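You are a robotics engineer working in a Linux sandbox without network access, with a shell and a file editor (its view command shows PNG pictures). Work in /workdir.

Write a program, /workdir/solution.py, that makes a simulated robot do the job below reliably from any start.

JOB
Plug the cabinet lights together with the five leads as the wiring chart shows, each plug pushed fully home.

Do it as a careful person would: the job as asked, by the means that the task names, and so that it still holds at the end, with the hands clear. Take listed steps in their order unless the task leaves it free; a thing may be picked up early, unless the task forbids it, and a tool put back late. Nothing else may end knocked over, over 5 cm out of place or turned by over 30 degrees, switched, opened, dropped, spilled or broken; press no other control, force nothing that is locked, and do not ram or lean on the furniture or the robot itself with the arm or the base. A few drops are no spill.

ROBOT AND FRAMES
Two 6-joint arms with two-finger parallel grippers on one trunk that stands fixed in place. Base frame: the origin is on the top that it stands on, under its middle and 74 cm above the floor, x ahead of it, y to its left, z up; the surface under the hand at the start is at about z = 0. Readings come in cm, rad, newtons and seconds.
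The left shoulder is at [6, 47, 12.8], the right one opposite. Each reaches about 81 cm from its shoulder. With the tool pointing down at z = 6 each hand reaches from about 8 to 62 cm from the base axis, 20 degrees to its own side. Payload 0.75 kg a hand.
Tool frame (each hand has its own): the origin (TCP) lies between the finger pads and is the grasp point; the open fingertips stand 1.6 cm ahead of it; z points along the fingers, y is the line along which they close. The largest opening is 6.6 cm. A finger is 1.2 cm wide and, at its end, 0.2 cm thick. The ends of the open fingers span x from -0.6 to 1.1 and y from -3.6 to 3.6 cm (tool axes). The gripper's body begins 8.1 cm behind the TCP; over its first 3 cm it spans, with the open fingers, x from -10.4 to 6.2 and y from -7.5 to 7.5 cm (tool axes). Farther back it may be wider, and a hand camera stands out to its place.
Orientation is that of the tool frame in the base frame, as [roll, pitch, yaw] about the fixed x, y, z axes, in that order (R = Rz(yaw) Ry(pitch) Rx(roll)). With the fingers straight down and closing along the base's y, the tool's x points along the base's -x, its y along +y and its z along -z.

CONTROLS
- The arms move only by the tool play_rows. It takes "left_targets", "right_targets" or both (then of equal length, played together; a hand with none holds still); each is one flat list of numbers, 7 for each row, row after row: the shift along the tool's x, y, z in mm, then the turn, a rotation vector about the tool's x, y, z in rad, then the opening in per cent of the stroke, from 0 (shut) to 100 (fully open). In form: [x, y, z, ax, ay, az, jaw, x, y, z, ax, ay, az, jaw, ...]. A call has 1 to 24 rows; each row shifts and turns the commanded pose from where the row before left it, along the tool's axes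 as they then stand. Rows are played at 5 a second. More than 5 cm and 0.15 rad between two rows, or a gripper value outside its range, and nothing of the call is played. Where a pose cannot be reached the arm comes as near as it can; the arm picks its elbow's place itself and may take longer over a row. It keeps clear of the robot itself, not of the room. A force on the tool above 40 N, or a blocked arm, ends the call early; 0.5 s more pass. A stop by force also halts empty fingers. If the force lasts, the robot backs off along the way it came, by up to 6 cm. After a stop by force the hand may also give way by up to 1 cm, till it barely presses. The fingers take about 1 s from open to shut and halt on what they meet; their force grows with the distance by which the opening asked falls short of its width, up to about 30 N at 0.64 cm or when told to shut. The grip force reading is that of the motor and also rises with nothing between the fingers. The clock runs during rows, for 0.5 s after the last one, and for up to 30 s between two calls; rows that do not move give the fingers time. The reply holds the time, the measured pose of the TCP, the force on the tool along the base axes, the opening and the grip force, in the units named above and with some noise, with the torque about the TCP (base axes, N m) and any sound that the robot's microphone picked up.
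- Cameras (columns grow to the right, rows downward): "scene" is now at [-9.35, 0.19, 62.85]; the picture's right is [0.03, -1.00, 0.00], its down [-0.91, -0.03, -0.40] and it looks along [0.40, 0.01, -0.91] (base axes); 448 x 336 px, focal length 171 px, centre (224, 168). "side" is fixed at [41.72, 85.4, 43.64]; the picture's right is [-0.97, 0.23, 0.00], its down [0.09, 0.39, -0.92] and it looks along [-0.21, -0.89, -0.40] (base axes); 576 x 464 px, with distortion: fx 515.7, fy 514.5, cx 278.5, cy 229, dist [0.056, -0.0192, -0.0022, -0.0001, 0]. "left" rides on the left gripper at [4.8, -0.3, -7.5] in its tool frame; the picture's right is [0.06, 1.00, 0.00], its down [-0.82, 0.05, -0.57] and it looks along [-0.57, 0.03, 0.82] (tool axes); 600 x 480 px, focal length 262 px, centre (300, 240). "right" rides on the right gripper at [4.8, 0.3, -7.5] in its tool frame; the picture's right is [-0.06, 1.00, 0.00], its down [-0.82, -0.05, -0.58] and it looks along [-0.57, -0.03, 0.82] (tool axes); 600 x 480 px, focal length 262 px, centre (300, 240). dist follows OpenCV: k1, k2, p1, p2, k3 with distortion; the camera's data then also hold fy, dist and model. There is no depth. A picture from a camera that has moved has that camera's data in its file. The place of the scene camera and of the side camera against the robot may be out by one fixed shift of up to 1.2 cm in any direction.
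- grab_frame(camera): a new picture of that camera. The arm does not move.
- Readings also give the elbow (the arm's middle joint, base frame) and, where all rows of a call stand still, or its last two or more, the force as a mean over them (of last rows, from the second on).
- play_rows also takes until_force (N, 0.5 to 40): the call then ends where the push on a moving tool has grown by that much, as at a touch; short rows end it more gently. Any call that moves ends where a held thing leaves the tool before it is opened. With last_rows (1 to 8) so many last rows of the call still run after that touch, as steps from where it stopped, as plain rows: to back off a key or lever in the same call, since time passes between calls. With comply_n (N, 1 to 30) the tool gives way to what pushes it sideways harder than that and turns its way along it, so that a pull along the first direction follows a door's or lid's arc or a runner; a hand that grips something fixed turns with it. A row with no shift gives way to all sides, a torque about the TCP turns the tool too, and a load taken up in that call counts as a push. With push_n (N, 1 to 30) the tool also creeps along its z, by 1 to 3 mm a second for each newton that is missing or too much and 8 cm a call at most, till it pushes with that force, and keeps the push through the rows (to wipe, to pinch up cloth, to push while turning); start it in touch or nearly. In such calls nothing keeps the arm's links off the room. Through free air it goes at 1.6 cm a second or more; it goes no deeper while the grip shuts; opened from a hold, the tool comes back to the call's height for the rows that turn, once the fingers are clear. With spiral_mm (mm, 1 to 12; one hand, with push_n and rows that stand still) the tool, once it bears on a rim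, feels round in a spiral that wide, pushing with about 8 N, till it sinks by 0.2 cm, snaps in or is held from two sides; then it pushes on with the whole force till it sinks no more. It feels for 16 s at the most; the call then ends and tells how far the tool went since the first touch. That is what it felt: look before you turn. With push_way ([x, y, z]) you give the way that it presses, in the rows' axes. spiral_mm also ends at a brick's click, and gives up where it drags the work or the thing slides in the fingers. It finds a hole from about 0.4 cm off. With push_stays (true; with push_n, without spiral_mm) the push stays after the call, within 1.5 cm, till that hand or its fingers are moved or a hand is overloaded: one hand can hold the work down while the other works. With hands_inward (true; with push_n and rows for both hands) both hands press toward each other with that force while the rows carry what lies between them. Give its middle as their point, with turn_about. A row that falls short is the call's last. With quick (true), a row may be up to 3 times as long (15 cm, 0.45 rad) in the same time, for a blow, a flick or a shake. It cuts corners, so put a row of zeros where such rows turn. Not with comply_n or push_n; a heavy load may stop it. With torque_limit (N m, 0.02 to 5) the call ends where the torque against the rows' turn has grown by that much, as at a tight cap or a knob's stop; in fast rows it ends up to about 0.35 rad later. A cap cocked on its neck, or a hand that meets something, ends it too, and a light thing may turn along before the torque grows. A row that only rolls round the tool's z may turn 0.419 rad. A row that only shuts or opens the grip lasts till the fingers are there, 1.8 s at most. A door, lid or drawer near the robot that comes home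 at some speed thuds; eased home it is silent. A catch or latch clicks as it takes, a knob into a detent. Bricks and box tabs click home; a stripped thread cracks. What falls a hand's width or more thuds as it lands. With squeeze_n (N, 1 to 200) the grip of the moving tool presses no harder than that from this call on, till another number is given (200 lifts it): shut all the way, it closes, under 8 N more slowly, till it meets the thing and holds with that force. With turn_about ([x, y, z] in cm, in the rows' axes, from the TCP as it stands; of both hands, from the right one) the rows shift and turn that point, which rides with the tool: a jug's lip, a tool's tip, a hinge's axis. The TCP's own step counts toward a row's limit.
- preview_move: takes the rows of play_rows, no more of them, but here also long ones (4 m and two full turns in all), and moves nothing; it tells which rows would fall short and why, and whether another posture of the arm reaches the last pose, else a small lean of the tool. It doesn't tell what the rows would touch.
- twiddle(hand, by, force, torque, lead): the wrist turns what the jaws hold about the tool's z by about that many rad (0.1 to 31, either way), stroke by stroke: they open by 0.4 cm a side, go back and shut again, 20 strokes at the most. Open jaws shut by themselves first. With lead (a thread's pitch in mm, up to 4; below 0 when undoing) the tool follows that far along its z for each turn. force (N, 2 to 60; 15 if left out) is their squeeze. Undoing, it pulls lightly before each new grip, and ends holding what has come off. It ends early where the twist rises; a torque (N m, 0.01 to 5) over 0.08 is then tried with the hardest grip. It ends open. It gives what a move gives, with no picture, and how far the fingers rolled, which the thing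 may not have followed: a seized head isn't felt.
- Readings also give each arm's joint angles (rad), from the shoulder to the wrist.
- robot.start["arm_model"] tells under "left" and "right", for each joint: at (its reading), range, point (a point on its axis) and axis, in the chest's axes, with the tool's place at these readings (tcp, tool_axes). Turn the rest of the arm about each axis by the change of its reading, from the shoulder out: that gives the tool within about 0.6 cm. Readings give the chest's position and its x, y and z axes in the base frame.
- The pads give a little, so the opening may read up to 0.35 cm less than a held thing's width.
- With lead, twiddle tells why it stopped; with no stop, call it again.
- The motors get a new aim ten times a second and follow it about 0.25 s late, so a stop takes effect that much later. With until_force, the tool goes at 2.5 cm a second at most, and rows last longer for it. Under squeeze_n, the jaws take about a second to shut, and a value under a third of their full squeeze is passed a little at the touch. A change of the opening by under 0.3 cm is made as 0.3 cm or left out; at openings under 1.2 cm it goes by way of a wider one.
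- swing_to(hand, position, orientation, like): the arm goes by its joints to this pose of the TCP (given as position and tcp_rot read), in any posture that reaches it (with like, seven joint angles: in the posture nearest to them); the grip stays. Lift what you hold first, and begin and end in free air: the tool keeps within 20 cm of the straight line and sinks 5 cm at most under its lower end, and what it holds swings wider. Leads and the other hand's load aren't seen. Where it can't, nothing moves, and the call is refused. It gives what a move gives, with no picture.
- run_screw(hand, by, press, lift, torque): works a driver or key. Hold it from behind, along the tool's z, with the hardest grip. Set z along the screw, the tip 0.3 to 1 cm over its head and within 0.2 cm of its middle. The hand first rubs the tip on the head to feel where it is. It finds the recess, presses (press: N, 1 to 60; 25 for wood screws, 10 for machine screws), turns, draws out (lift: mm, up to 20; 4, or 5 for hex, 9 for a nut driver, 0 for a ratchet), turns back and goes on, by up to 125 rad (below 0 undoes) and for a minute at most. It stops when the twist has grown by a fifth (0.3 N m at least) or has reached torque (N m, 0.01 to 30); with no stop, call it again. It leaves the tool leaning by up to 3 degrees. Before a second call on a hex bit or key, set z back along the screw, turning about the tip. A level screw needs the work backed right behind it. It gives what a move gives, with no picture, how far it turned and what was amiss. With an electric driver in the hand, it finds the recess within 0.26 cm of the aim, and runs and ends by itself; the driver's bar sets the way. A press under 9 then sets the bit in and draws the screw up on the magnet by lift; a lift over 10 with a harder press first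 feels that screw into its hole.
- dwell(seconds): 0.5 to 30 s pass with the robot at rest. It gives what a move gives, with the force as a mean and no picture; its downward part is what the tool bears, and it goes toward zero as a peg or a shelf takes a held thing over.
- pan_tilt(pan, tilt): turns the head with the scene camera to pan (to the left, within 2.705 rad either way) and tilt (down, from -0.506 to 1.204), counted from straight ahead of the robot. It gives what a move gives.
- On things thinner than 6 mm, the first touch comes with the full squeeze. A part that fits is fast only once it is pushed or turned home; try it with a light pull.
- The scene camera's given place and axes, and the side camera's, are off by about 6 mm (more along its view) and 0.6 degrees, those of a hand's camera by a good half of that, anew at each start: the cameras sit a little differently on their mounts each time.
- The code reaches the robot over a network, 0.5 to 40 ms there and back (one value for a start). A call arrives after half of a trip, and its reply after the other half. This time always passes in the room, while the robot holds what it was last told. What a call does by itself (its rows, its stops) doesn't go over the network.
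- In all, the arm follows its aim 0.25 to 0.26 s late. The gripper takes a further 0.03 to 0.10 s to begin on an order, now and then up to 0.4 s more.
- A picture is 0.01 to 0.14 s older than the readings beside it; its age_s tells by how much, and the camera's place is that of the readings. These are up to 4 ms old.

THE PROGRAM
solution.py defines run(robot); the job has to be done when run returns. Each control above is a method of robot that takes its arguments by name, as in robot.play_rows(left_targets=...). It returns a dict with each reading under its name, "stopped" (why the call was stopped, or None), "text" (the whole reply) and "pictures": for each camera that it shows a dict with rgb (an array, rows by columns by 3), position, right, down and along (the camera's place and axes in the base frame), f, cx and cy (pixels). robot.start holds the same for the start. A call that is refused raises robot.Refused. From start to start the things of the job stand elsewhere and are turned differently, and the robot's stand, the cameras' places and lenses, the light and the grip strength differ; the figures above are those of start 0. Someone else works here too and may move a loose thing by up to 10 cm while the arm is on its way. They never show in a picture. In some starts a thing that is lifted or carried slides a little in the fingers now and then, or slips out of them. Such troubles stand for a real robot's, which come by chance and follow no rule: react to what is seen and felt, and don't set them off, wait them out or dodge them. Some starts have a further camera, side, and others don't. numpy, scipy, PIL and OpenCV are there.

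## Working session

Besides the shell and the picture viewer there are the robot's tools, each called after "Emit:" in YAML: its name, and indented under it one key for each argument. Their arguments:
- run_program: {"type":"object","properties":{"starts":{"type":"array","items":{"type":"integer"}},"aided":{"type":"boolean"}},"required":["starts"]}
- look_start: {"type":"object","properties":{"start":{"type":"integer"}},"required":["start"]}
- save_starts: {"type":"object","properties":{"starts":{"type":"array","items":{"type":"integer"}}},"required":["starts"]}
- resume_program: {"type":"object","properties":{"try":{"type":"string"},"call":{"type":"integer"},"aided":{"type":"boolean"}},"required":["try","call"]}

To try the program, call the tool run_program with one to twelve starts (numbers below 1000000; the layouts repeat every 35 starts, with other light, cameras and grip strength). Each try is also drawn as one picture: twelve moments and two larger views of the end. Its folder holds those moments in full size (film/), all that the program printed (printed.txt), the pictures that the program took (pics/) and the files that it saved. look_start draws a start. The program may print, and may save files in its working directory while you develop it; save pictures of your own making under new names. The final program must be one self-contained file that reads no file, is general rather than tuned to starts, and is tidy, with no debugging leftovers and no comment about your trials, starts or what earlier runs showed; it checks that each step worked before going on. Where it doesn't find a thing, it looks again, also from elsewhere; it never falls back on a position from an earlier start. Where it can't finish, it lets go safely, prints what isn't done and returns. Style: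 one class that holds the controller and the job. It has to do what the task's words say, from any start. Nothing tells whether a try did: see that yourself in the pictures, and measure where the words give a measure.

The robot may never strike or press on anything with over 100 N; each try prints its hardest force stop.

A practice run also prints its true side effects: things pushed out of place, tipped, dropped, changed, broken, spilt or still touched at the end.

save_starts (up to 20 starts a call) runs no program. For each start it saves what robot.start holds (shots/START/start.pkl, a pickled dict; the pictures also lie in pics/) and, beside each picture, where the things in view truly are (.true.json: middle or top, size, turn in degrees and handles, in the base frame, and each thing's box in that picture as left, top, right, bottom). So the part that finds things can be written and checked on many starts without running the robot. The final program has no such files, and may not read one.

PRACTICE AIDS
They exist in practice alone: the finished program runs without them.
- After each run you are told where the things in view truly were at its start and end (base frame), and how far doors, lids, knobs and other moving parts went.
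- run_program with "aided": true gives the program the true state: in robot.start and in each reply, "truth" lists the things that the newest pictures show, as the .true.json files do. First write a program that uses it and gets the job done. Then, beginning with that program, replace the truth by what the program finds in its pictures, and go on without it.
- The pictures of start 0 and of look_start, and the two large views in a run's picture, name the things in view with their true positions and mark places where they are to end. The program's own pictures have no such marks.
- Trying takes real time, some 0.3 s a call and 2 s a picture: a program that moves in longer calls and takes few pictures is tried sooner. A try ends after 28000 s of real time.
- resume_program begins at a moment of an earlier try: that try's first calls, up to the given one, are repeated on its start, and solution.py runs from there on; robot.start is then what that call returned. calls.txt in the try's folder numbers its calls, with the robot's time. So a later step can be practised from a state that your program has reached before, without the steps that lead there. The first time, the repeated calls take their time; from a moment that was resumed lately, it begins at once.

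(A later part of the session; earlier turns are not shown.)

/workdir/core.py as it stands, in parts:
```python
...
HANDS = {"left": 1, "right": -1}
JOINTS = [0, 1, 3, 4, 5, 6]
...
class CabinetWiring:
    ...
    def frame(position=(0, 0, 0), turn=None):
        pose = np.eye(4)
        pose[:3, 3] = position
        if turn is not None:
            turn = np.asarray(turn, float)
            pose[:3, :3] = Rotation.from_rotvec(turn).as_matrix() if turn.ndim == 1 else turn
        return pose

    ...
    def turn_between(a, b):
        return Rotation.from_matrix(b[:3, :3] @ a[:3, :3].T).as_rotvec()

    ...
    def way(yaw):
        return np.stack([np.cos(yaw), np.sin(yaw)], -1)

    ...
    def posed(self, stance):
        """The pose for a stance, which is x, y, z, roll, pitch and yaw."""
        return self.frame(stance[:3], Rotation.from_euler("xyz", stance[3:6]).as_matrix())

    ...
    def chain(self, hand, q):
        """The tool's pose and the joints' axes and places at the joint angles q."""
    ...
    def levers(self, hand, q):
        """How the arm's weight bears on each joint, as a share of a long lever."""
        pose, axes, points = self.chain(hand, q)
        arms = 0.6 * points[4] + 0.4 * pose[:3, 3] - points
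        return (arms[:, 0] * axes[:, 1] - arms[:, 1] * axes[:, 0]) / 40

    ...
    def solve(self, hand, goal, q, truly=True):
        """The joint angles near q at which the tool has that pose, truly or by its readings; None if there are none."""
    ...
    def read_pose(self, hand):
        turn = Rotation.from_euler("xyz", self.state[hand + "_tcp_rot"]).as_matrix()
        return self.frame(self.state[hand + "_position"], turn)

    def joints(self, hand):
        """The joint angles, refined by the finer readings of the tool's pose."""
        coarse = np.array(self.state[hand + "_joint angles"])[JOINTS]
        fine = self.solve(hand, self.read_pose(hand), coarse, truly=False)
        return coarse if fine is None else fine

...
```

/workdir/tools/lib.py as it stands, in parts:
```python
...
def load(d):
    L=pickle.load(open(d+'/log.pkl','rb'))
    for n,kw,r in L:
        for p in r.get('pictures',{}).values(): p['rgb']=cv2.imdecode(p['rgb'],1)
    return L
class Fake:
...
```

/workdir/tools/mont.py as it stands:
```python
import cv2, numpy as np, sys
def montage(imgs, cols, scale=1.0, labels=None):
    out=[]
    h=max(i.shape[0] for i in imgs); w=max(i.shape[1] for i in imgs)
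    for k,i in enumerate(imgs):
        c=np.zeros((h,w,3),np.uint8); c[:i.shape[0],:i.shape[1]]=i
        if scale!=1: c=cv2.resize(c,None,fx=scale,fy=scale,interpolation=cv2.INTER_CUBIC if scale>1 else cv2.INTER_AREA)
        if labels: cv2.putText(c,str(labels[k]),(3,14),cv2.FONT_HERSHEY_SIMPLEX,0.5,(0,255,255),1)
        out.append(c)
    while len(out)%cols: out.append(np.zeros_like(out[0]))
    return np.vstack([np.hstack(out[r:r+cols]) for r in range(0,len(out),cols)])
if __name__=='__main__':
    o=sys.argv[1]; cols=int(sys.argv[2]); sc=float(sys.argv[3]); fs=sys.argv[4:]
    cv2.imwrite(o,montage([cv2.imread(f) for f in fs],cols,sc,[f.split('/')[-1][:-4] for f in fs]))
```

Emit:
run_program:
  starts: [1,5,14]
  aided: true

```text
start 1: the program ran to its end; ended at 2322 s after 2356 calls; force stops 0; side effects: none; picture: runs/012_start1/film.png
truly, at the start (base frame, cm): red lead middle [14.1, 17.0, 0.3]; red plug middle [15.3, 30.1, 0.6], turned -84.0 degrees; red plug middle [13.0, 4.0, 0.6], turned -92.0 degrees; yellow lead middle [21.9, -22.1, 0.5]; yellow plug middle [17.6, -9.8, 0.9], turned -26.0 degrees; yellow plug middle [25.9, -34.6, 0.6], turned -130.0 degrees; white lead middle [18.2, -10.1, 0.2]; white plug middle [22.2, 9.6, 0.6], turned -95.0 degrees; white plug middle [14.1, -29.7, 0.6], turned -102.0 degrees; white lead middle [25.7, 23.2, 0.2]; white plug middle [23.4, 43.1, 0.6], turned -81.0 degrees; white plug middle [27.9, 3.2, 0.6], turned -88.0 degrees; white lead middle [29.7, 0.9, 0.2]; white plug middle [30.0, 21.0, 0.6], turned -88.0 degrees; white plug middle [29.4, -19.2, 0.6], turned -93.0 degrees; wiring chart middle [59.6, 4.6, 13.3], turned -84.0 degrees
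truly, at the end (base frame, cm): red lead middle [23.7, 20.8, 1.5]; red plug middle [24.3, 30.5, 0.6], turned -45.0 degrees; red plug middle [33.6, 17.5, 3.4], turned -162.0 degrees; yellow lead middle [23.5, -21.4, 0.4]; yellow plug middle [17.1, -10.1, 0.7], turned -53.0 degrees; yellow plug middle [26.7, -33.9, 0.6], turned -102.0 degrees; white lead middle [24.6, -14.4, 1.6]; white plug middle [33.7, -3.5, 3.4], turned -13.0 degrees; white plug middle [33.6, -26.5, 3.4], turned 167.0 degrees; white lead middle [22.5, 4.7, 0.5]; white plug middle [25.0, 24.4, 0.6], turned -15.0 degrees; white plug middle [25.4, -9.8, 0.9], turned 14.0 degrees; white lead middle [24.9, -7.1, 1.7]; white plug middle [33.6, 0.5, 3.3], turned 24.0 degrees; white plug middle [33.7, -18.5, 3.4], turned 123.0 degrees; thirty-two amp breaker middle [20.5, -74.7, 3.9], turned -90.0 degrees
Not done: the white lead from splitter A to light A.
Not done: the yellow lead from sensor OUT to splitter IN.
Not done: the red lead from driver OUT to sensor IN.
plugged 5 calls 2356
cpu 107

start 5: the program ran to its end; ended at 2084 s after 2075 calls; force stops 0; side effects: none; picture: runs/012_start5/film.png
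truly, at the start (base frame, cm): red lead middle [10.7, 8.1, 0.3]; red plug middle [12.2, 21.1, 0.6], turned -85.0 degrees; red plug middle [9.2, -4.9, 0.6], turned -94.0 degrees; yellow lead middle [21.6, -26.1, 0.3]; yellow plug middle [23.1, -13.1, 0.6], turned -95.0 degrees; yellow plug middle [20.4, -39.1, 0.6], turned -92.0 degrees; white lead middle [25.9, -16.5, 0.2]; white plug middle [26.2, 3.5, 0.6], turned -86.0 degrees; white plug middle [27.1, -36.6, 0.6], turned -92.0 degrees; white lead middle [24.6, 12.6, 0.2]; white plug middle [29.2, 32.2, 0.6], turned -102.0 degrees; white plug middle [19.9, -6.9, 0.6], turned -104.0 degrees; white lead middle [26.5, -2.5, 0.4]; white plug middle [26.2, 17.4, 1.0], turned 175.0 degrees; white plug middle [23.5, -22.2, 0.6], turned -103.0 degrees; wiring chart middle [52.6, -12.0, 13.3], turned -89.0 degrees
truly, at the end (base frame, cm): red lead middle [18.5, 14.4, 1.3]; red plug middle [19.7, 22.5, 0.7], turned -53.0 degrees; red plug middle [28.7, 12.5, 3.4], turned 112.0 degrees; yellow lead middle [20.1, 4.7, 2.6]; yellow plug middle [28.6, 3.5, 3.3], turned -44.0 degrees; yellow plug middle [16.6, 4.3, 0.9], turned 158.0 degrees; white lead middle [25.6, -16.5, 0.2]; white plug middle [24.9, 3.5, 0.6], turned -76.0 degrees; white plug middle [27.1, -36.6, 0.6], turned -90.0 degrees; white lead middle [18.7, 0.6, 2.1]; white plug middle [10.7, -10.1, 0.6], turned -27.0 degrees; white lead middle [22.8, -9.1, 2.3]; white plug middle [22.2, -3.0, 1.5], turned -99.0 degrees; white plug middle [28.7, -23.5, 3.4], turned -91.0 degrees; wiring chart middle [52.6, -12.0, 13.3], turned -89.0 degrees
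Not done: the white lead from splitter A to light A.
Not done: the white lead from splitter B to light B.
Not done: the white lead from splitter C to light C.
Not done: the yellow lead from sensor OUT to splitter IN.
Not done: the red lead from driver OUT to sensor IN.
plugged 3 calls 2075
cpu 97

start 14: the program ran to its end; ended at 2271 s after 2305 calls; force stops 0; side effects: none; picture: runs/012_start14/film.png
truly, at the start (base frame, cm): red lead middle [17.3, 10.8, 0.9]; red plug middle [18.9, 23.7, 0.6], turned -72.0 degrees; red plug middle [18.6, -2.0, 1.8], turned -101.0 degrees; yellow lead middle [18.3, -16.3, 0.3]; yellow plug middle [19.2, -3.2, 0.6], turned -23.0 degrees; yellow plug middle [17.7, -29.3, 0.6], turned -93.0 degrees; white lead middle [13.0, -12.7, 0.2]; white plug middle [17.4, 6.9, 0.6], turned 42.0 degrees; white plug middle [8.8, -32.3, 0.6], turned -106.0 degrees; white lead middle [28.7, 17.4, 0.2]; white plug middle [32.6, 37.1, 0.6], turned -98.0 degrees; white plug middle [24.8, -2.3, 0.6], turned -106.0 degrees; white lead middle [30.2, -0.1, 0.2]; white plug middle [31.6, 19.9, 0.6], turned -91.0 degrees; white plug middle [28.9, -20.1, 0.6], turned -97.0 degrees; wiring chart middle [62.0, -2.1, 13.3], turned -93.0 degrees
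truly, at the end (base frame, cm): red lead middle [23.5, 18.1, 1.2]; red plug middle [24.4, 25.0, 0.7], turned -149.0 degrees; red plug middle [33.7, 17.5, 3.4], turned 166.0 degrees; yellow lead middle [23.2, 10.6, 1.4]; yellow plug middle [24.7, 14.2, 0.8], turned -120.0 degrees; yellow plug middle [33.7, 8.5, 3.4], turned 177.0 degrees; white lead middle [10.6, -10.7, 0.3]; white plug middle [23.2, 1.7, 0.6], turned -164.0 degrees; white plug middle [9.7, -29.2, 0.6], turned -100.0 degrees; white lead middle [22.5, -10.3, 1.6]; white plug middle [26.9, -12.2, 0.6], turned 63.0 degrees; white plug middle [33.7, -18.5, 3.4], turned -36.0 degrees; white lead middle [23.5, -3.6, 1.7]; white plug middle [33.7, 4.5, 3.4], turned 11.0 degrees; white plug middle [33.6, -10.5, 3.4], turned 145.0 degrees; thirty-two amp breaker middle [20.5, -74.7, 3.9], turned -90.0 degrees
Not done: the white lead from splitter B to light B.
Not done: the white lead from splitter C to light C.
Not done: the yellow lead from sensor OUT to splitter IN.
Not done: the red lead from driver OUT to sensor IN.
plugged 5 calls 2305
cpu 96
```

```bash
cd /workdir; ./py tools/rep.py 0 runs/012_start1 | cut -c1-260 | head -14;  ./py tools/rep.py 2 runs/012_start1 | cut -c1-260 | head -40
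```

```text
== runs/012_start1
cal 0.16 
c57 [w2:2 w2:3 w2:5 y2:4 r2:1] r w (30,-19,-90°) $1 >lig B P(1.02 snap) 
c121 [w2:1 w2:1 w2:10 y2:1 r2:-2] l w (29,16,75°) $-5 >spl B P(0.01) P(-0.18) P(0.30) P(0.08) P(-0.26) 
c230 [w2:-0 w2:2 w2:13 y2:5 r2:-2] l w (26,2,-5°) $-5 >spl B P(0.24) P(-0.28) P(0.11) P(0.15) P(0.04) 
c351 [w2:1 w2:2 w2:9 y2:2 r2:-2] l w (25,2,0°) $0 >spl B z0.81 p2 P(0.27) P(-0.29) P(0.30) P(-0.03) P(-0.02) 
c470 [w2:0 w2:1 w2:7 y2:2 r2:-2] l r (15,30,85°) $2 >driUT P(0.09) P(0.04) P(-0.03) P(-0.07) P(0.07) 
c586 [w2:2 w2:2 w2:8 y2:3 r2:3] l r (13,7,-80°) $3 >senIN P(0.34) P(-0.06) P(0.03) P(-0.01) P(0.02) 
c705 [w2:0 w2:2 w2:7 y2:2 r2:2] l r (25,26,-10°) $2 >driUT P(0.07) P(0.20) P(0.07) P(-0.03) P(0.01) 
c820 [w2:0 w2:3 w2:7 y2:2 r2:2] l r (25,16,10°) $2 >senIN z0.84 p-1 P(0.21) P(-0.04) P(0.05) P(-0.02) P(0.03) 
c934 [w2:0 w2:3 w2:8 y2:1 r2:2] l r (25,18,5°) $5 >senIN high z0.91 p-4 P(1.01 snap) 
c1000 [w2:-0 w2:2 w2:8 y2:2 r2:8] l r (25,26,15°) $3 >driUT high z0.87 p-1 P(0.11) P(-0.05) P(-0.06) P(0.00) P(-0.01) 
c1116 [w2:1 w2:3 w2:8 y2:2 r2:8] l r (26,24,25°) $-2 >driUT high z0.91 p-2 P(-0.04) P(0.23) P(0.02) P(0.01) P(0.01) 
c1226 [w2:0 w2:3 w2:7 y2:2 r2:5] l r (25,24,20°) $3 >driUT high P(0.24) P(0.02) P(0.01) P(0.03) P(-0.04) 
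== runs/012_start1
cal 0.16 
c57 [w2:2 w2:3 w2:5 y2:4 r2:1] r w (30,-19,-90°) $1 >lig B z0.60 p0 s0.05/2 s0.10/3 s0.10/1 hole[-0.04 -0.06] s0.23/5 
      F0 d0.10 [ 0.   -0.03]
      F0 d0.18 [-0.   -0.03]
      F2 d0.27 [ 0.04 -0.04]
      F5 d0.39 [ 0.05 -0.02]
      F8 d0.47 [ 0.04 -0.03]
      F10 d0.55 [ 0.07 -0.04]
      F12 d0.62 [ 0.08 -0.03]
      F15 d0.87 [ 0.11 -0.02]
      F18 d1.02 [ 0.08 -0.04]P(1.02 snap) 
c121 [w2:1 w2:1 w2:10 y2:1 r2:-2] l w (29,16,75°) $-5 >spl B z0.65 p0 s0.18/2 s0.01/1 s0.36/2 hole[0.05 0.07] s0.09/5 
      F0 d-0.20 [0.24 0.04]
      F2 d-0.07 [0.2  0.02]
      F5 d0.01 [0.09 0.  ]P(0.01) s0.17/2 hole[-0.05  0.01] s0.06/5 
      F0 d-0.19 [-0.22 -0.01]
      F0 d-0.19 [-0.32 -0.05]
      F2 d-0.19 [-0.32 -0.05]
      F5 d-0.18 [-0.31 -0.04]P(-0.18) s0.14/2 hole[ 0.01 -0.02] s0.02/1 
      F0 d-0.02 [ 0.07 -0.16]
      F0 d0.06 [ 0.06 -0.15]
      F2 d0.14 [ 0.11 -0.14]
      F5 d0.30 [ 0.12 -0.14]P(0.30) s0.06/0 hole[0.02 0.03] s0.15/5 
      F0 d-0.28 [0.   0.12]
      F2 d-0.04 [0.   0.16]
      F2 d-0.04 [0.02 0.16]
      F5 d0.08 [0.05 0.16]P(0.08) s0.10/2 hole[-0.02  0.01] s0.01/2 
      F0 d-0.27 [-0.01  0.07]
      F2 d-0.26 [-0.01  0.08]
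      F5 d-0.26 [0.01 0.09]P(-0.26) 
c230 [w2:-0 w2:2 w2:13 y2:5 r2:-2] l w (26,2,-5°) $-5 >spl B z0.65 p0 s0.09/2 s0.17/3 s0.14/2 hole[-0.    0.06] s0.11/5 
      F0 d-0.04 [0.08 0.  ]
      F0 d-0.00 [0.08 0.  ]
      F2 d0.14 [0.08 0.03]
      F5 d0.24 [0.12 0.04]P(0.24) s0.07/1 hole[0.03 0.03] s0.13/5 
      F0 d-0.29 [-0.13 -0.  ]
      F0 d-0.29 [-0.18 -0.01]
      F2 d-0.29 [-0.19  0.01]
      F5 d-0.28 [-0.22  0.01]P(-0.28) s0.09/2 hole[-0.03 -0.03] s0.11/5 
```

```bash
cd /workdir
cat > tools/joints.py <<'E'
from lib import *
from core import *
def series(d):
    L=pickle.load(open(d+'/log.pkl','rb')); s=CabinetWiring(Fake(L)); aim={}; out=[]; call=0; qc={}
    for n,kw,r in L[1:]:
        if n=='note': continue
        call+=1
        if n=='swing_to':
            h=kw['hand']; aim[h]=s.posed([*kw['position'],*kw['orientation']]); s.state=r; qc[h]=s.joints(h)
        if n=='play_rows':
            h='left' if 'left_targets' in kw else 'right'; rows=np.reshape(kw[h+'_targets'],(-1,7)); q0=s.joints(h); c0=qc[h]; path=[]
            for x in rows:
                aim[h]=aim[h]@s.frame(x[:3]/10,x[3:6]); q=s.solve(h,aim[h],qc[h],truly=False); qc[h]=qc[h] if q is None else q; path.append(qc[h])
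            t0=s.state['time']; s.state=r; q1=s.joints(h)
            if r['stopped'] or 'now the measured' in r['text']: aim[h]=s.read_pose(h)
            out.append(dict(call=call,h=h,q0=q0,q1=q1,c0=c0,c1=qc[h],path=np.array(path),n=len(rows),dt=r['time']-t0,t=r['time'],lev=s.levers(h,q1),w=r[h+'_width'],F=r[h+'_contact_force'],p=r[h+'_position'],qr=np.array(r[h+'_joint angles'])[JOINTS]))
    return out
if __name__=='__main__':
    for d in sys.argv[1:]: pickle.dump(series(d),open('tmp/'+d.split('/')[-1]+'.ser','wb'))
E
./py tools/joints.py runs/012_start{1,5,14}; cat > tmp/a.py <<'E'
from lib import *
np.set_printoptions(precision=1,suppress=True,linewidth=220,formatter={'float':lambda x:'%5.1f'%x})
S=pickle.load(open('tmp/012_start1.ser','rb'))
for e in S:
    if 143<=e['call']<=185: print(e['call'],e['h'][0],e['n'],'dc',np.clip(1000*(e['c1']-e['c0']),-99,99),'dq',np.clip(1000*(e['q1']-e['q0']),-99,99),'lag',1000*(e['c1']-e['q1']),'%.1f'%e['dt'])
E
./py tmp/a.py
```

```text
143 l 2 dc [-11.8  -7.8   7.5   6.5  -6.7   2.1] dq [ -0.7  -5.7   6.9   6.1  -3.6   0.7] lag [ -3.8 -38.0   0.1  -1.1  -4.2   5.3] 0.9
144 l 2 dc [  7.5  -2.1   0.7  -2.2   6.6   1.4] dq [ -0.2  -4.4   3.2  -2.3   1.1   0.5] lag [  3.9 -35.7  -2.4  -0.9   1.3   6.3] 0.9
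145 l 2 dc [-13.9  30.3 -19.7   0.5  12.2 -14.5] dq [ -4.5   3.0  -5.4   0.9  15.6  -4.3] lag [ -5.6  -8.4 -16.7  -1.3  -2.1  -3.9] 1.0
146 l 2 dc [-16.2   1.2  -5.3  -7.2  -0.0  -3.8] dq [ -1.6   5.3  -9.1  -0.8   5.7  -7.2] lag [-20.2 -12.5 -12.9  -7.8  -7.8  -0.5] 0.9
147 l 2 dc [-16.8   2.0  -6.7  -7.2   0.6  -4.4] dq [ -1.0   2.4  -3.6   1.4  -2.7  -5.4] lag [-36.0 -12.9 -16.0 -16.4  -4.5   0.5] 0.9
149 l 5 dc [ 53.4 -26.9  56.1  14.4 -20.7  28.8] dq [ 24.6 -24.7  49.4  -2.3 -21.5  34.7] lag [ -7.2 -15.1  -9.3   0.3  -3.7  -5.4] 1.6
150 l 2 dc [ -3.4   0.5  -4.6  -0.1  -2.4  -2.9] dq [ -6.2   1.3  -6.5   2.9  -3.5  -7.0] lag [ -4.4 -15.9  -7.4  -2.7  -2.6  -1.2] 0.9
151 l 2 dc [ 14.5 -20.3   6.8   0.2  -1.6  11.7] dq [  6.4   0.7  -0.3  -3.1  -2.0   7.2] lag [  3.7 -36.9  -0.3   0.6  -2.1   3.3] 1.0
153 l 4 dc [-24.5  36.3 -35.8  -1.7  12.9 -20.4] dq [-15.5   6.8 -15.8   0.7   9.3 -15.4] lag [ -5.4  -7.4 -20.3  -1.8   1.5  -1.7] 1.3
154 l 2 dc [ -1.8   9.7 -14.8   0.9   6.0  -1.2] dq [ -1.2  10.9 -15.4  -0.8   4.1  -2.9] lag [ -6.0  -8.6 -19.7  -0.1   3.4  -0.1] 1.0
155 l 2 dc [ -0.6 -29.7  21.0   1.7   2.0   5.0] dq [ -1.6   0.2  -1.3   0.9  11.9   0.5] lag [ -5.0 -38.5   2.6   0.7  -6.4   4.5] 0.9
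156 l 2 dc [  9.7  -2.4   1.9   0.8  -5.6   1.2] dq [  0.5   1.5  -3.6  -1.2  -4.2   1.7] lag [  4.2 -42.3   8.0   2.7  -7.8   3.9] 0.9
157 l 2 dc [  0.3  -2.9   5.5   2.0  -5.7  -4.5] dq [  0.2  -0.3   0.2  -0.0   0.1   0.2] lag [  4.4 -44.9  13.3   4.7 -13.6  -0.8] 1.0
158 l 2 dc [ -1.5  -1.0   2.2   3.0  -5.4  -1.7] dq [ -0.7  -4.3   8.9   7.7  -9.6  -1.9] lag [  3.6 -41.6   6.5  -0.1  -9.4  -0.6] 0.9
159 l 2 dc [-12.3  40.6 -40.6  -5.4  11.5  -3.7] dq [ -1.3   5.8 -10.4  -0.9  -1.6  -4.1] lag [ -7.4  -6.9 -23.6  -4.6   3.7  -0.1] 0.9
160 l 2 dc [ -3.4   4.3  -8.0   0.0   3.6  -3.4] dq [ -0.5   9.2 -15.9   3.5  13.2  -3.0] lag [-10.3 -11.7 -15.7  -8.0  -5.9  -0.6] 0.9
161 l 2 dc [-14.8  -0.6  -2.0  -7.2  -1.5  -2.4] dq [  0.2   2.5  -4.7  -0.7   5.3   0.5] lag [-25.3 -14.7 -13.1 -14.6 -12.7  -3.5] 1.0
162 l 2 dc [-14.7  -0.7  -1.9  -7.2  -1.6  -2.3] dq [ -0.4  -0.5   0.5   0.2   0.1  -5.5] lag [-39.6 -14.9 -15.5 -22.1 -14.4  -0.3] 0.9
164 l 5 dc [ 54.9 -30.2  54.1  14.4 -15.3  30.3] dq [ 20.8 -38.6  61.7  -7.1 -34.9  33.6] lag [ -5.5  -6.5 -23.1  -0.6   5.2  -3.7] 1.6
165 l 2 dc [ -0.5   1.8  -3.2   0.4  11.7  -3.1] dq [  0.6   8.7 -15.2  -1.8  20.4  -0.4] lag [ -6.6 -13.4 -11.2   1.5  -3.5  -6.4] 0.9
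166 l 2 dc [ -1.1 -34.9  29.7  -0.7 -14.6  -2.7] dq [ -3.2  -9.0  14.1   0.3 -11.8  -1.6] lag [ -4.5 -39.2   4.4   0.5  -6.3  -7.5] 0.9
168 l 3 dc [-11.3  42.9 -44.1   1.7  17.2 -14.6] dq [-11.0  15.7 -28.4  -0.0  12.8 -19.7] lag [ -4.8 -12.0 -11.2   2.2  -1.9  -2.4] 1.2
169 l 2 dc [ -1.2   2.4  -1.8   0.0   2.4  10.6] dq [ -0.3   4.7  -6.3  -1.5   7.7   7.3] lag [ -5.7 -14.2  -6.7   3.8  -7.2   0.9] 0.9
170 l 2 dc [ -6.6   4.5  -7.9   1.1   0.3 -12.1] dq [ -7.2   5.4  -3.9   3.2  -2.1  -8.1] lag [ -5.0 -15.1 -10.7   1.7  -4.8  -3.1] 1.0
171 l 2 dc [ -5.3   6.8 -12.5   0.0   5.7  -5.4] dq [ -1.4   4.7  -9.1   0.4   8.0  -3.3] lag [ -9.0 -13.0 -14.1   1.4  -7.2  -5.2] 0.9
172 l 2 dc [-16.0   0.9  -4.7  -7.2  -0.3  -3.6] dq [ -3.1   0.4  -1.3   3.4   1.7  -4.9] lag [-21.9 -12.4 -17.5  -9.3  -9.2  -3.9] 0.9
173 l 2 dc [-16.1   1.0  -5.0  -7.2  -0.2  -3.7] dq [ -2.4   0.7  -1.2  -0.7  -2.1  -2.3] lag [-35.5 -12.1 -21.3 -15.8  -7.2  -5.3] 0.9
175 l 6 dc [ 52.1 -23.0  60.5  14.4 -29.1  27.5] dq [ 22.9 -23.3  51.6  -3.2 -35.9  29.8] lag [ -6.3 -11.8 -12.4   1.8  -0.4  -7.6] 1.8
177 l 4 dc [-14.1  16.3 -32.5  -0.7  19.4 -18.7] dq [-14.2  10.9 -21.3   0.3  11.7 -18.0] lag [ -6.2  -6.4 -23.5   0.8   7.3  -8.4] 1.4
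178 l 2 dc [ -0.7   6.5 -13.0  -0.5   8.6  -1.5] dq [ -0.7  11.0 -20.7   0.4  18.0  -9.3] lag [ -6.3 -10.9 -15.8  -0.1  -2.1  -0.6] 1.0
179 l 2 dc [  4.4 -33.0  27.9  -1.5 -13.6   9.3] dq [ -0.5  -3.1   7.2   0.9 -11.7   1.0] lag [ -1.4 -40.9   4.9  -2.5  -4.0   7.7] 0.9
180 l 2 dc [  4.8  -1.5   0.6  -2.4   4.2   6.8] dq [  0.3  -4.5   6.7  -3.3   0.6   8.2] lag [  3.1 -37.8  -1.2  -1.6  -0.4   6.2] 0.9
181 l 2 dc [ -3.5  30.0 -20.8   6.3   1.7  -8.3] dq [ -0.5   1.9  -9.7   1.9   6.5  -0.8] lag [  0.0  -9.7 -12.4   2.7  -5.1  -1.2] 0.9
182 l 2 dc [  4.7   1.1  14.6  -5.4  -3.7  -0.6] dq [  0.6  -0.0   0.7  -1.8  -1.7   1.0] lag [  4.1  -8.6   1.5  -0.8  -7.1  -2.9] 1.0
183 l 2 dc [-16.6   9.6 -24.8   2.7   5.0  -7.8] dq [ -1.7   3.1  -5.1   2.0   5.3  -7.1] lag [-10.7  -2.2 -18.2  -0.1  -7.4  -3.6] 0.9
184 l 2 dc [-15.4   0.2  -3.6  -7.2  -0.8  -3.1] dq [ -4.4   3.2  -7.1   1.1   2.3  -2.6] lag [-21.7  -5.1 -14.6  -8.4 -10.5  -4.0] 0.9
185 l 2 dc [ -4.0   5.0  -9.3   0.0   4.2  -4.0] dq [ -0.0   3.3  -6.1  -0.2   7.3  -1.8] lag [-25.7  -3.3 -17.8  -8.2 -13.6  -6.2] 1.0
```

```bash
cd /workdir; cat > tmp/a.py <<'E'
from lib import *
from core import *
np.set_printoptions(precision=1,suppress=True,linewidth=220,formatter={'float':lambda x:'%5.1f'%x})
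for st in (1,5,14):
  L=pickle.load(open('runs/012_start%d/log.pkl'%st,'rb')); s=CabinetWiring(Fake(L)); del L
  S=pickle.load(open('tmp/012_start%d.ser'%st,'rb'))
  for h in HANDS:
    E=[e for e in S if e['h']==h and e['n']>5]
    lag=np.array([e['c1']-e['q1'] for e in E])*1000; way=np.array([e['path'][-1]-e['path'][-3] for e in E])*1000; lev=np.array([e['lev'] for e in E])
    print(st,h,len(E),'+',np.array([np.percentile(lag[way[:,j]>12,j],[16,50,84]) if (way[:,j]>12).sum()>2 else [0,0,0] for j in range(6)]).ravel())
    print(st,h,len(E),'-',np.array([np.percentile(lag[way[:,j]<-12,j],[16,50,84]) if (way[:,j]<-12).sum()>2 else [0,0,0] for j in range(6)]).ravel())
  if st==1:
    print('q-qr std',np.std([e['q1']-e['qr'] for e in S if e['h']=='left'],0)*1000)
    R=[]
    for e in S:
        if e['n']==2:
            A,B=s.chain(e['h'],e['c0'])[0],s.chain(e['h'],e['c1'])[0]
            R.append([10*np.linalg.norm(A[:3,3]-B[:3,3]),1000*np.linalg.norm(s.turn_between(A,B)),1000*np.abs(e['q1']-e['q0']).max()])
    R=np.array(R)
    for a,b in ((0,.25),(.25,.5),(.5,.75),(.75,1),(1,1.5),(1.5,2),(2,3),(3,5)):
        print(a,b,[ '%d/%d'%((m&(R[:,2]<1.2)).sum(),m.sum()) for c,d in((0,3),(3,6),(6,10),(10,15),(15,99)) for m in [(R[:,0]>=a)&(R[:,0]<b)&(R[:,1]>=c)&(R[:,1]<d)]])
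E
./py tmp/a.py
```

```text
1 left 123 + [  3.0   6.5  10.1 -13.5  -8.9  -4.9   1.2   7.6  12.1   0.0   0.0   0.0 -10.7  -4.8   0.0   2.3   5.6  12.3]
1 left 123 - [ -7.1  -3.7  -0.1 -27.8 -22.7 -16.2 -17.1 -12.2  -5.9  -5.1  -3.6  -0.8 -16.8  -8.7  -3.5  -9.7  -4.8  -0.0]
1 right 93 + [ -2.0   2.2   5.3 -10.8  -6.3  -0.7  -2.7   3.0   8.6   0.0   0.0   0.0  -5.6  -0.8   3.8   1.8   5.5   8.9]
1 right 93 - [-12.9  -6.9  -3.8 -27.7 -17.0 -11.8 -23.6 -15.5  -8.9   0.0   0.0   0.0  -8.9  -3.7  -0.4 -12.4  -8.1  -3.8]
q-qr std [  0.8   0.8   1.1   0.9   1.1   1.2]
0 0.25 ['8/44', '0/0', '0/0', '0/0', '0/0']
0.25 0.5 ['0/0', '0/1', '0/2', '0/0', '0/0']
0.5 0.75 ['0/1', '2/9', '1/4', '0/0', '0/0']
0.75 1 ['0/0', '0/4', '0/4', '0/2', '0/0']
1 1.5 ['1/6', '0/10', '0/8', '1/6', '0/3']
1.5 2 ['2/35', '1/15', '2/11', '0/6', '0/4']
2 3 ['2/33', '0/22', '1/21', '0/4', '0/5']
3 5 ['0/18', '0/38', '4/63', '2/54', '1/22']
5 left 113 + [  2.5   5.4  11.0  -8.7  -4.2  -1.1  -8.6  -5.2   0.0   1.7   4.2   6.5  -1.6   1.9   7.2   2.3   5.5  12.2]
5 left 113 - [-10.9  -4.2   0.4 -28.9 -18.2  -9.7 -30.4 -24.7 -19.8   0.9   2.2   3.6  -3.8  -2.1   0.6 -10.0  -4.1   0.5]
5 right 80 + [  0.8   4.2   6.8 -13.0  -7.3  -0.5  -6.0  -3.3   1.1  -1.2  -0.9   3.4  -2.1   3.6   8.5   0.1   4.5   9.3]
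5 right 80 - [-14.2  -7.5  -2.3 -25.4 -16.0 -11.6 -24.8 -18.6 -13.0   0.0   0.0   0.0  -1.5   2.9   4.6 -12.9  -5.4   0.8]
14 left 148 + [ -0.3   4.2   6.7  -8.2  -4.2   0.1  -9.2  -2.4   0.4   0.0   0.0   0.0  -3.5   0.1   5.0   1.5   5.3   9.2]
14 left 148 - [-11.7  -7.4  -3.6 -29.5 -17.1  -8.3 -28.5 -20.5 -15.5   0.9   2.2   5.0  -7.5  -2.8   2.4 -10.2  -5.9  -2.0]
14 right 61 + [  0.9   3.5   7.8  -8.2  -4.2  -1.5  -6.4  -1.7   2.2   0.0   0.0   0.0  -3.2   2.3   5.6   3.3   7.0  10.0]
14 right 61 - [ -8.3  -4.4  -0.1 -16.5 -10.7  -6.7 -27.9 -20.6 -11.5   0.0   0.0   0.0  -0.7   1.6   3.1 -11.1  -3.6   0.1]
```

```bash
cd /workdir && wc -l src/*.py tools/*.py && ls runs
```

```text
    59 src/10_head.py
   213 src/20_motion.py
   170 src/30_calib.py
    78 src/35_maps.py
    70 src/40_rail.py
   116 src/50_leads.py
    82 src/55_plug.py
   161 src/60_hands.py
   123 src/70_plan.py
   107 src/80_job.py
    40 tools/base0.py
    44 tools/base1.py
     6 tools/build.py
     5 tools/crop.py
    21 tools/devwrap.py
    43 tools/fit1.py
    17 tools/fit2.py
    12 tools/fit3.py
    12 tools/job.py
    19 tools/joints.py
    39 tools/lib.py
    14 tools/mont.py
    15 tools/ortho.py
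    28 tools/ortho2.py
    28 tools/rep.py
    92 tools/res7.py
    17 tools/scan.py
    87 tools/sfm.py
  1718 total
002_start1
004_start0
005_start0
006_start0
007_start0
008_start0
009_start0
009_start1
009_start2
010_start0
011_start1
011_start14
011_start18
011_start25
011_start5
011_start9
012_start1
012_start14
012_start5
```

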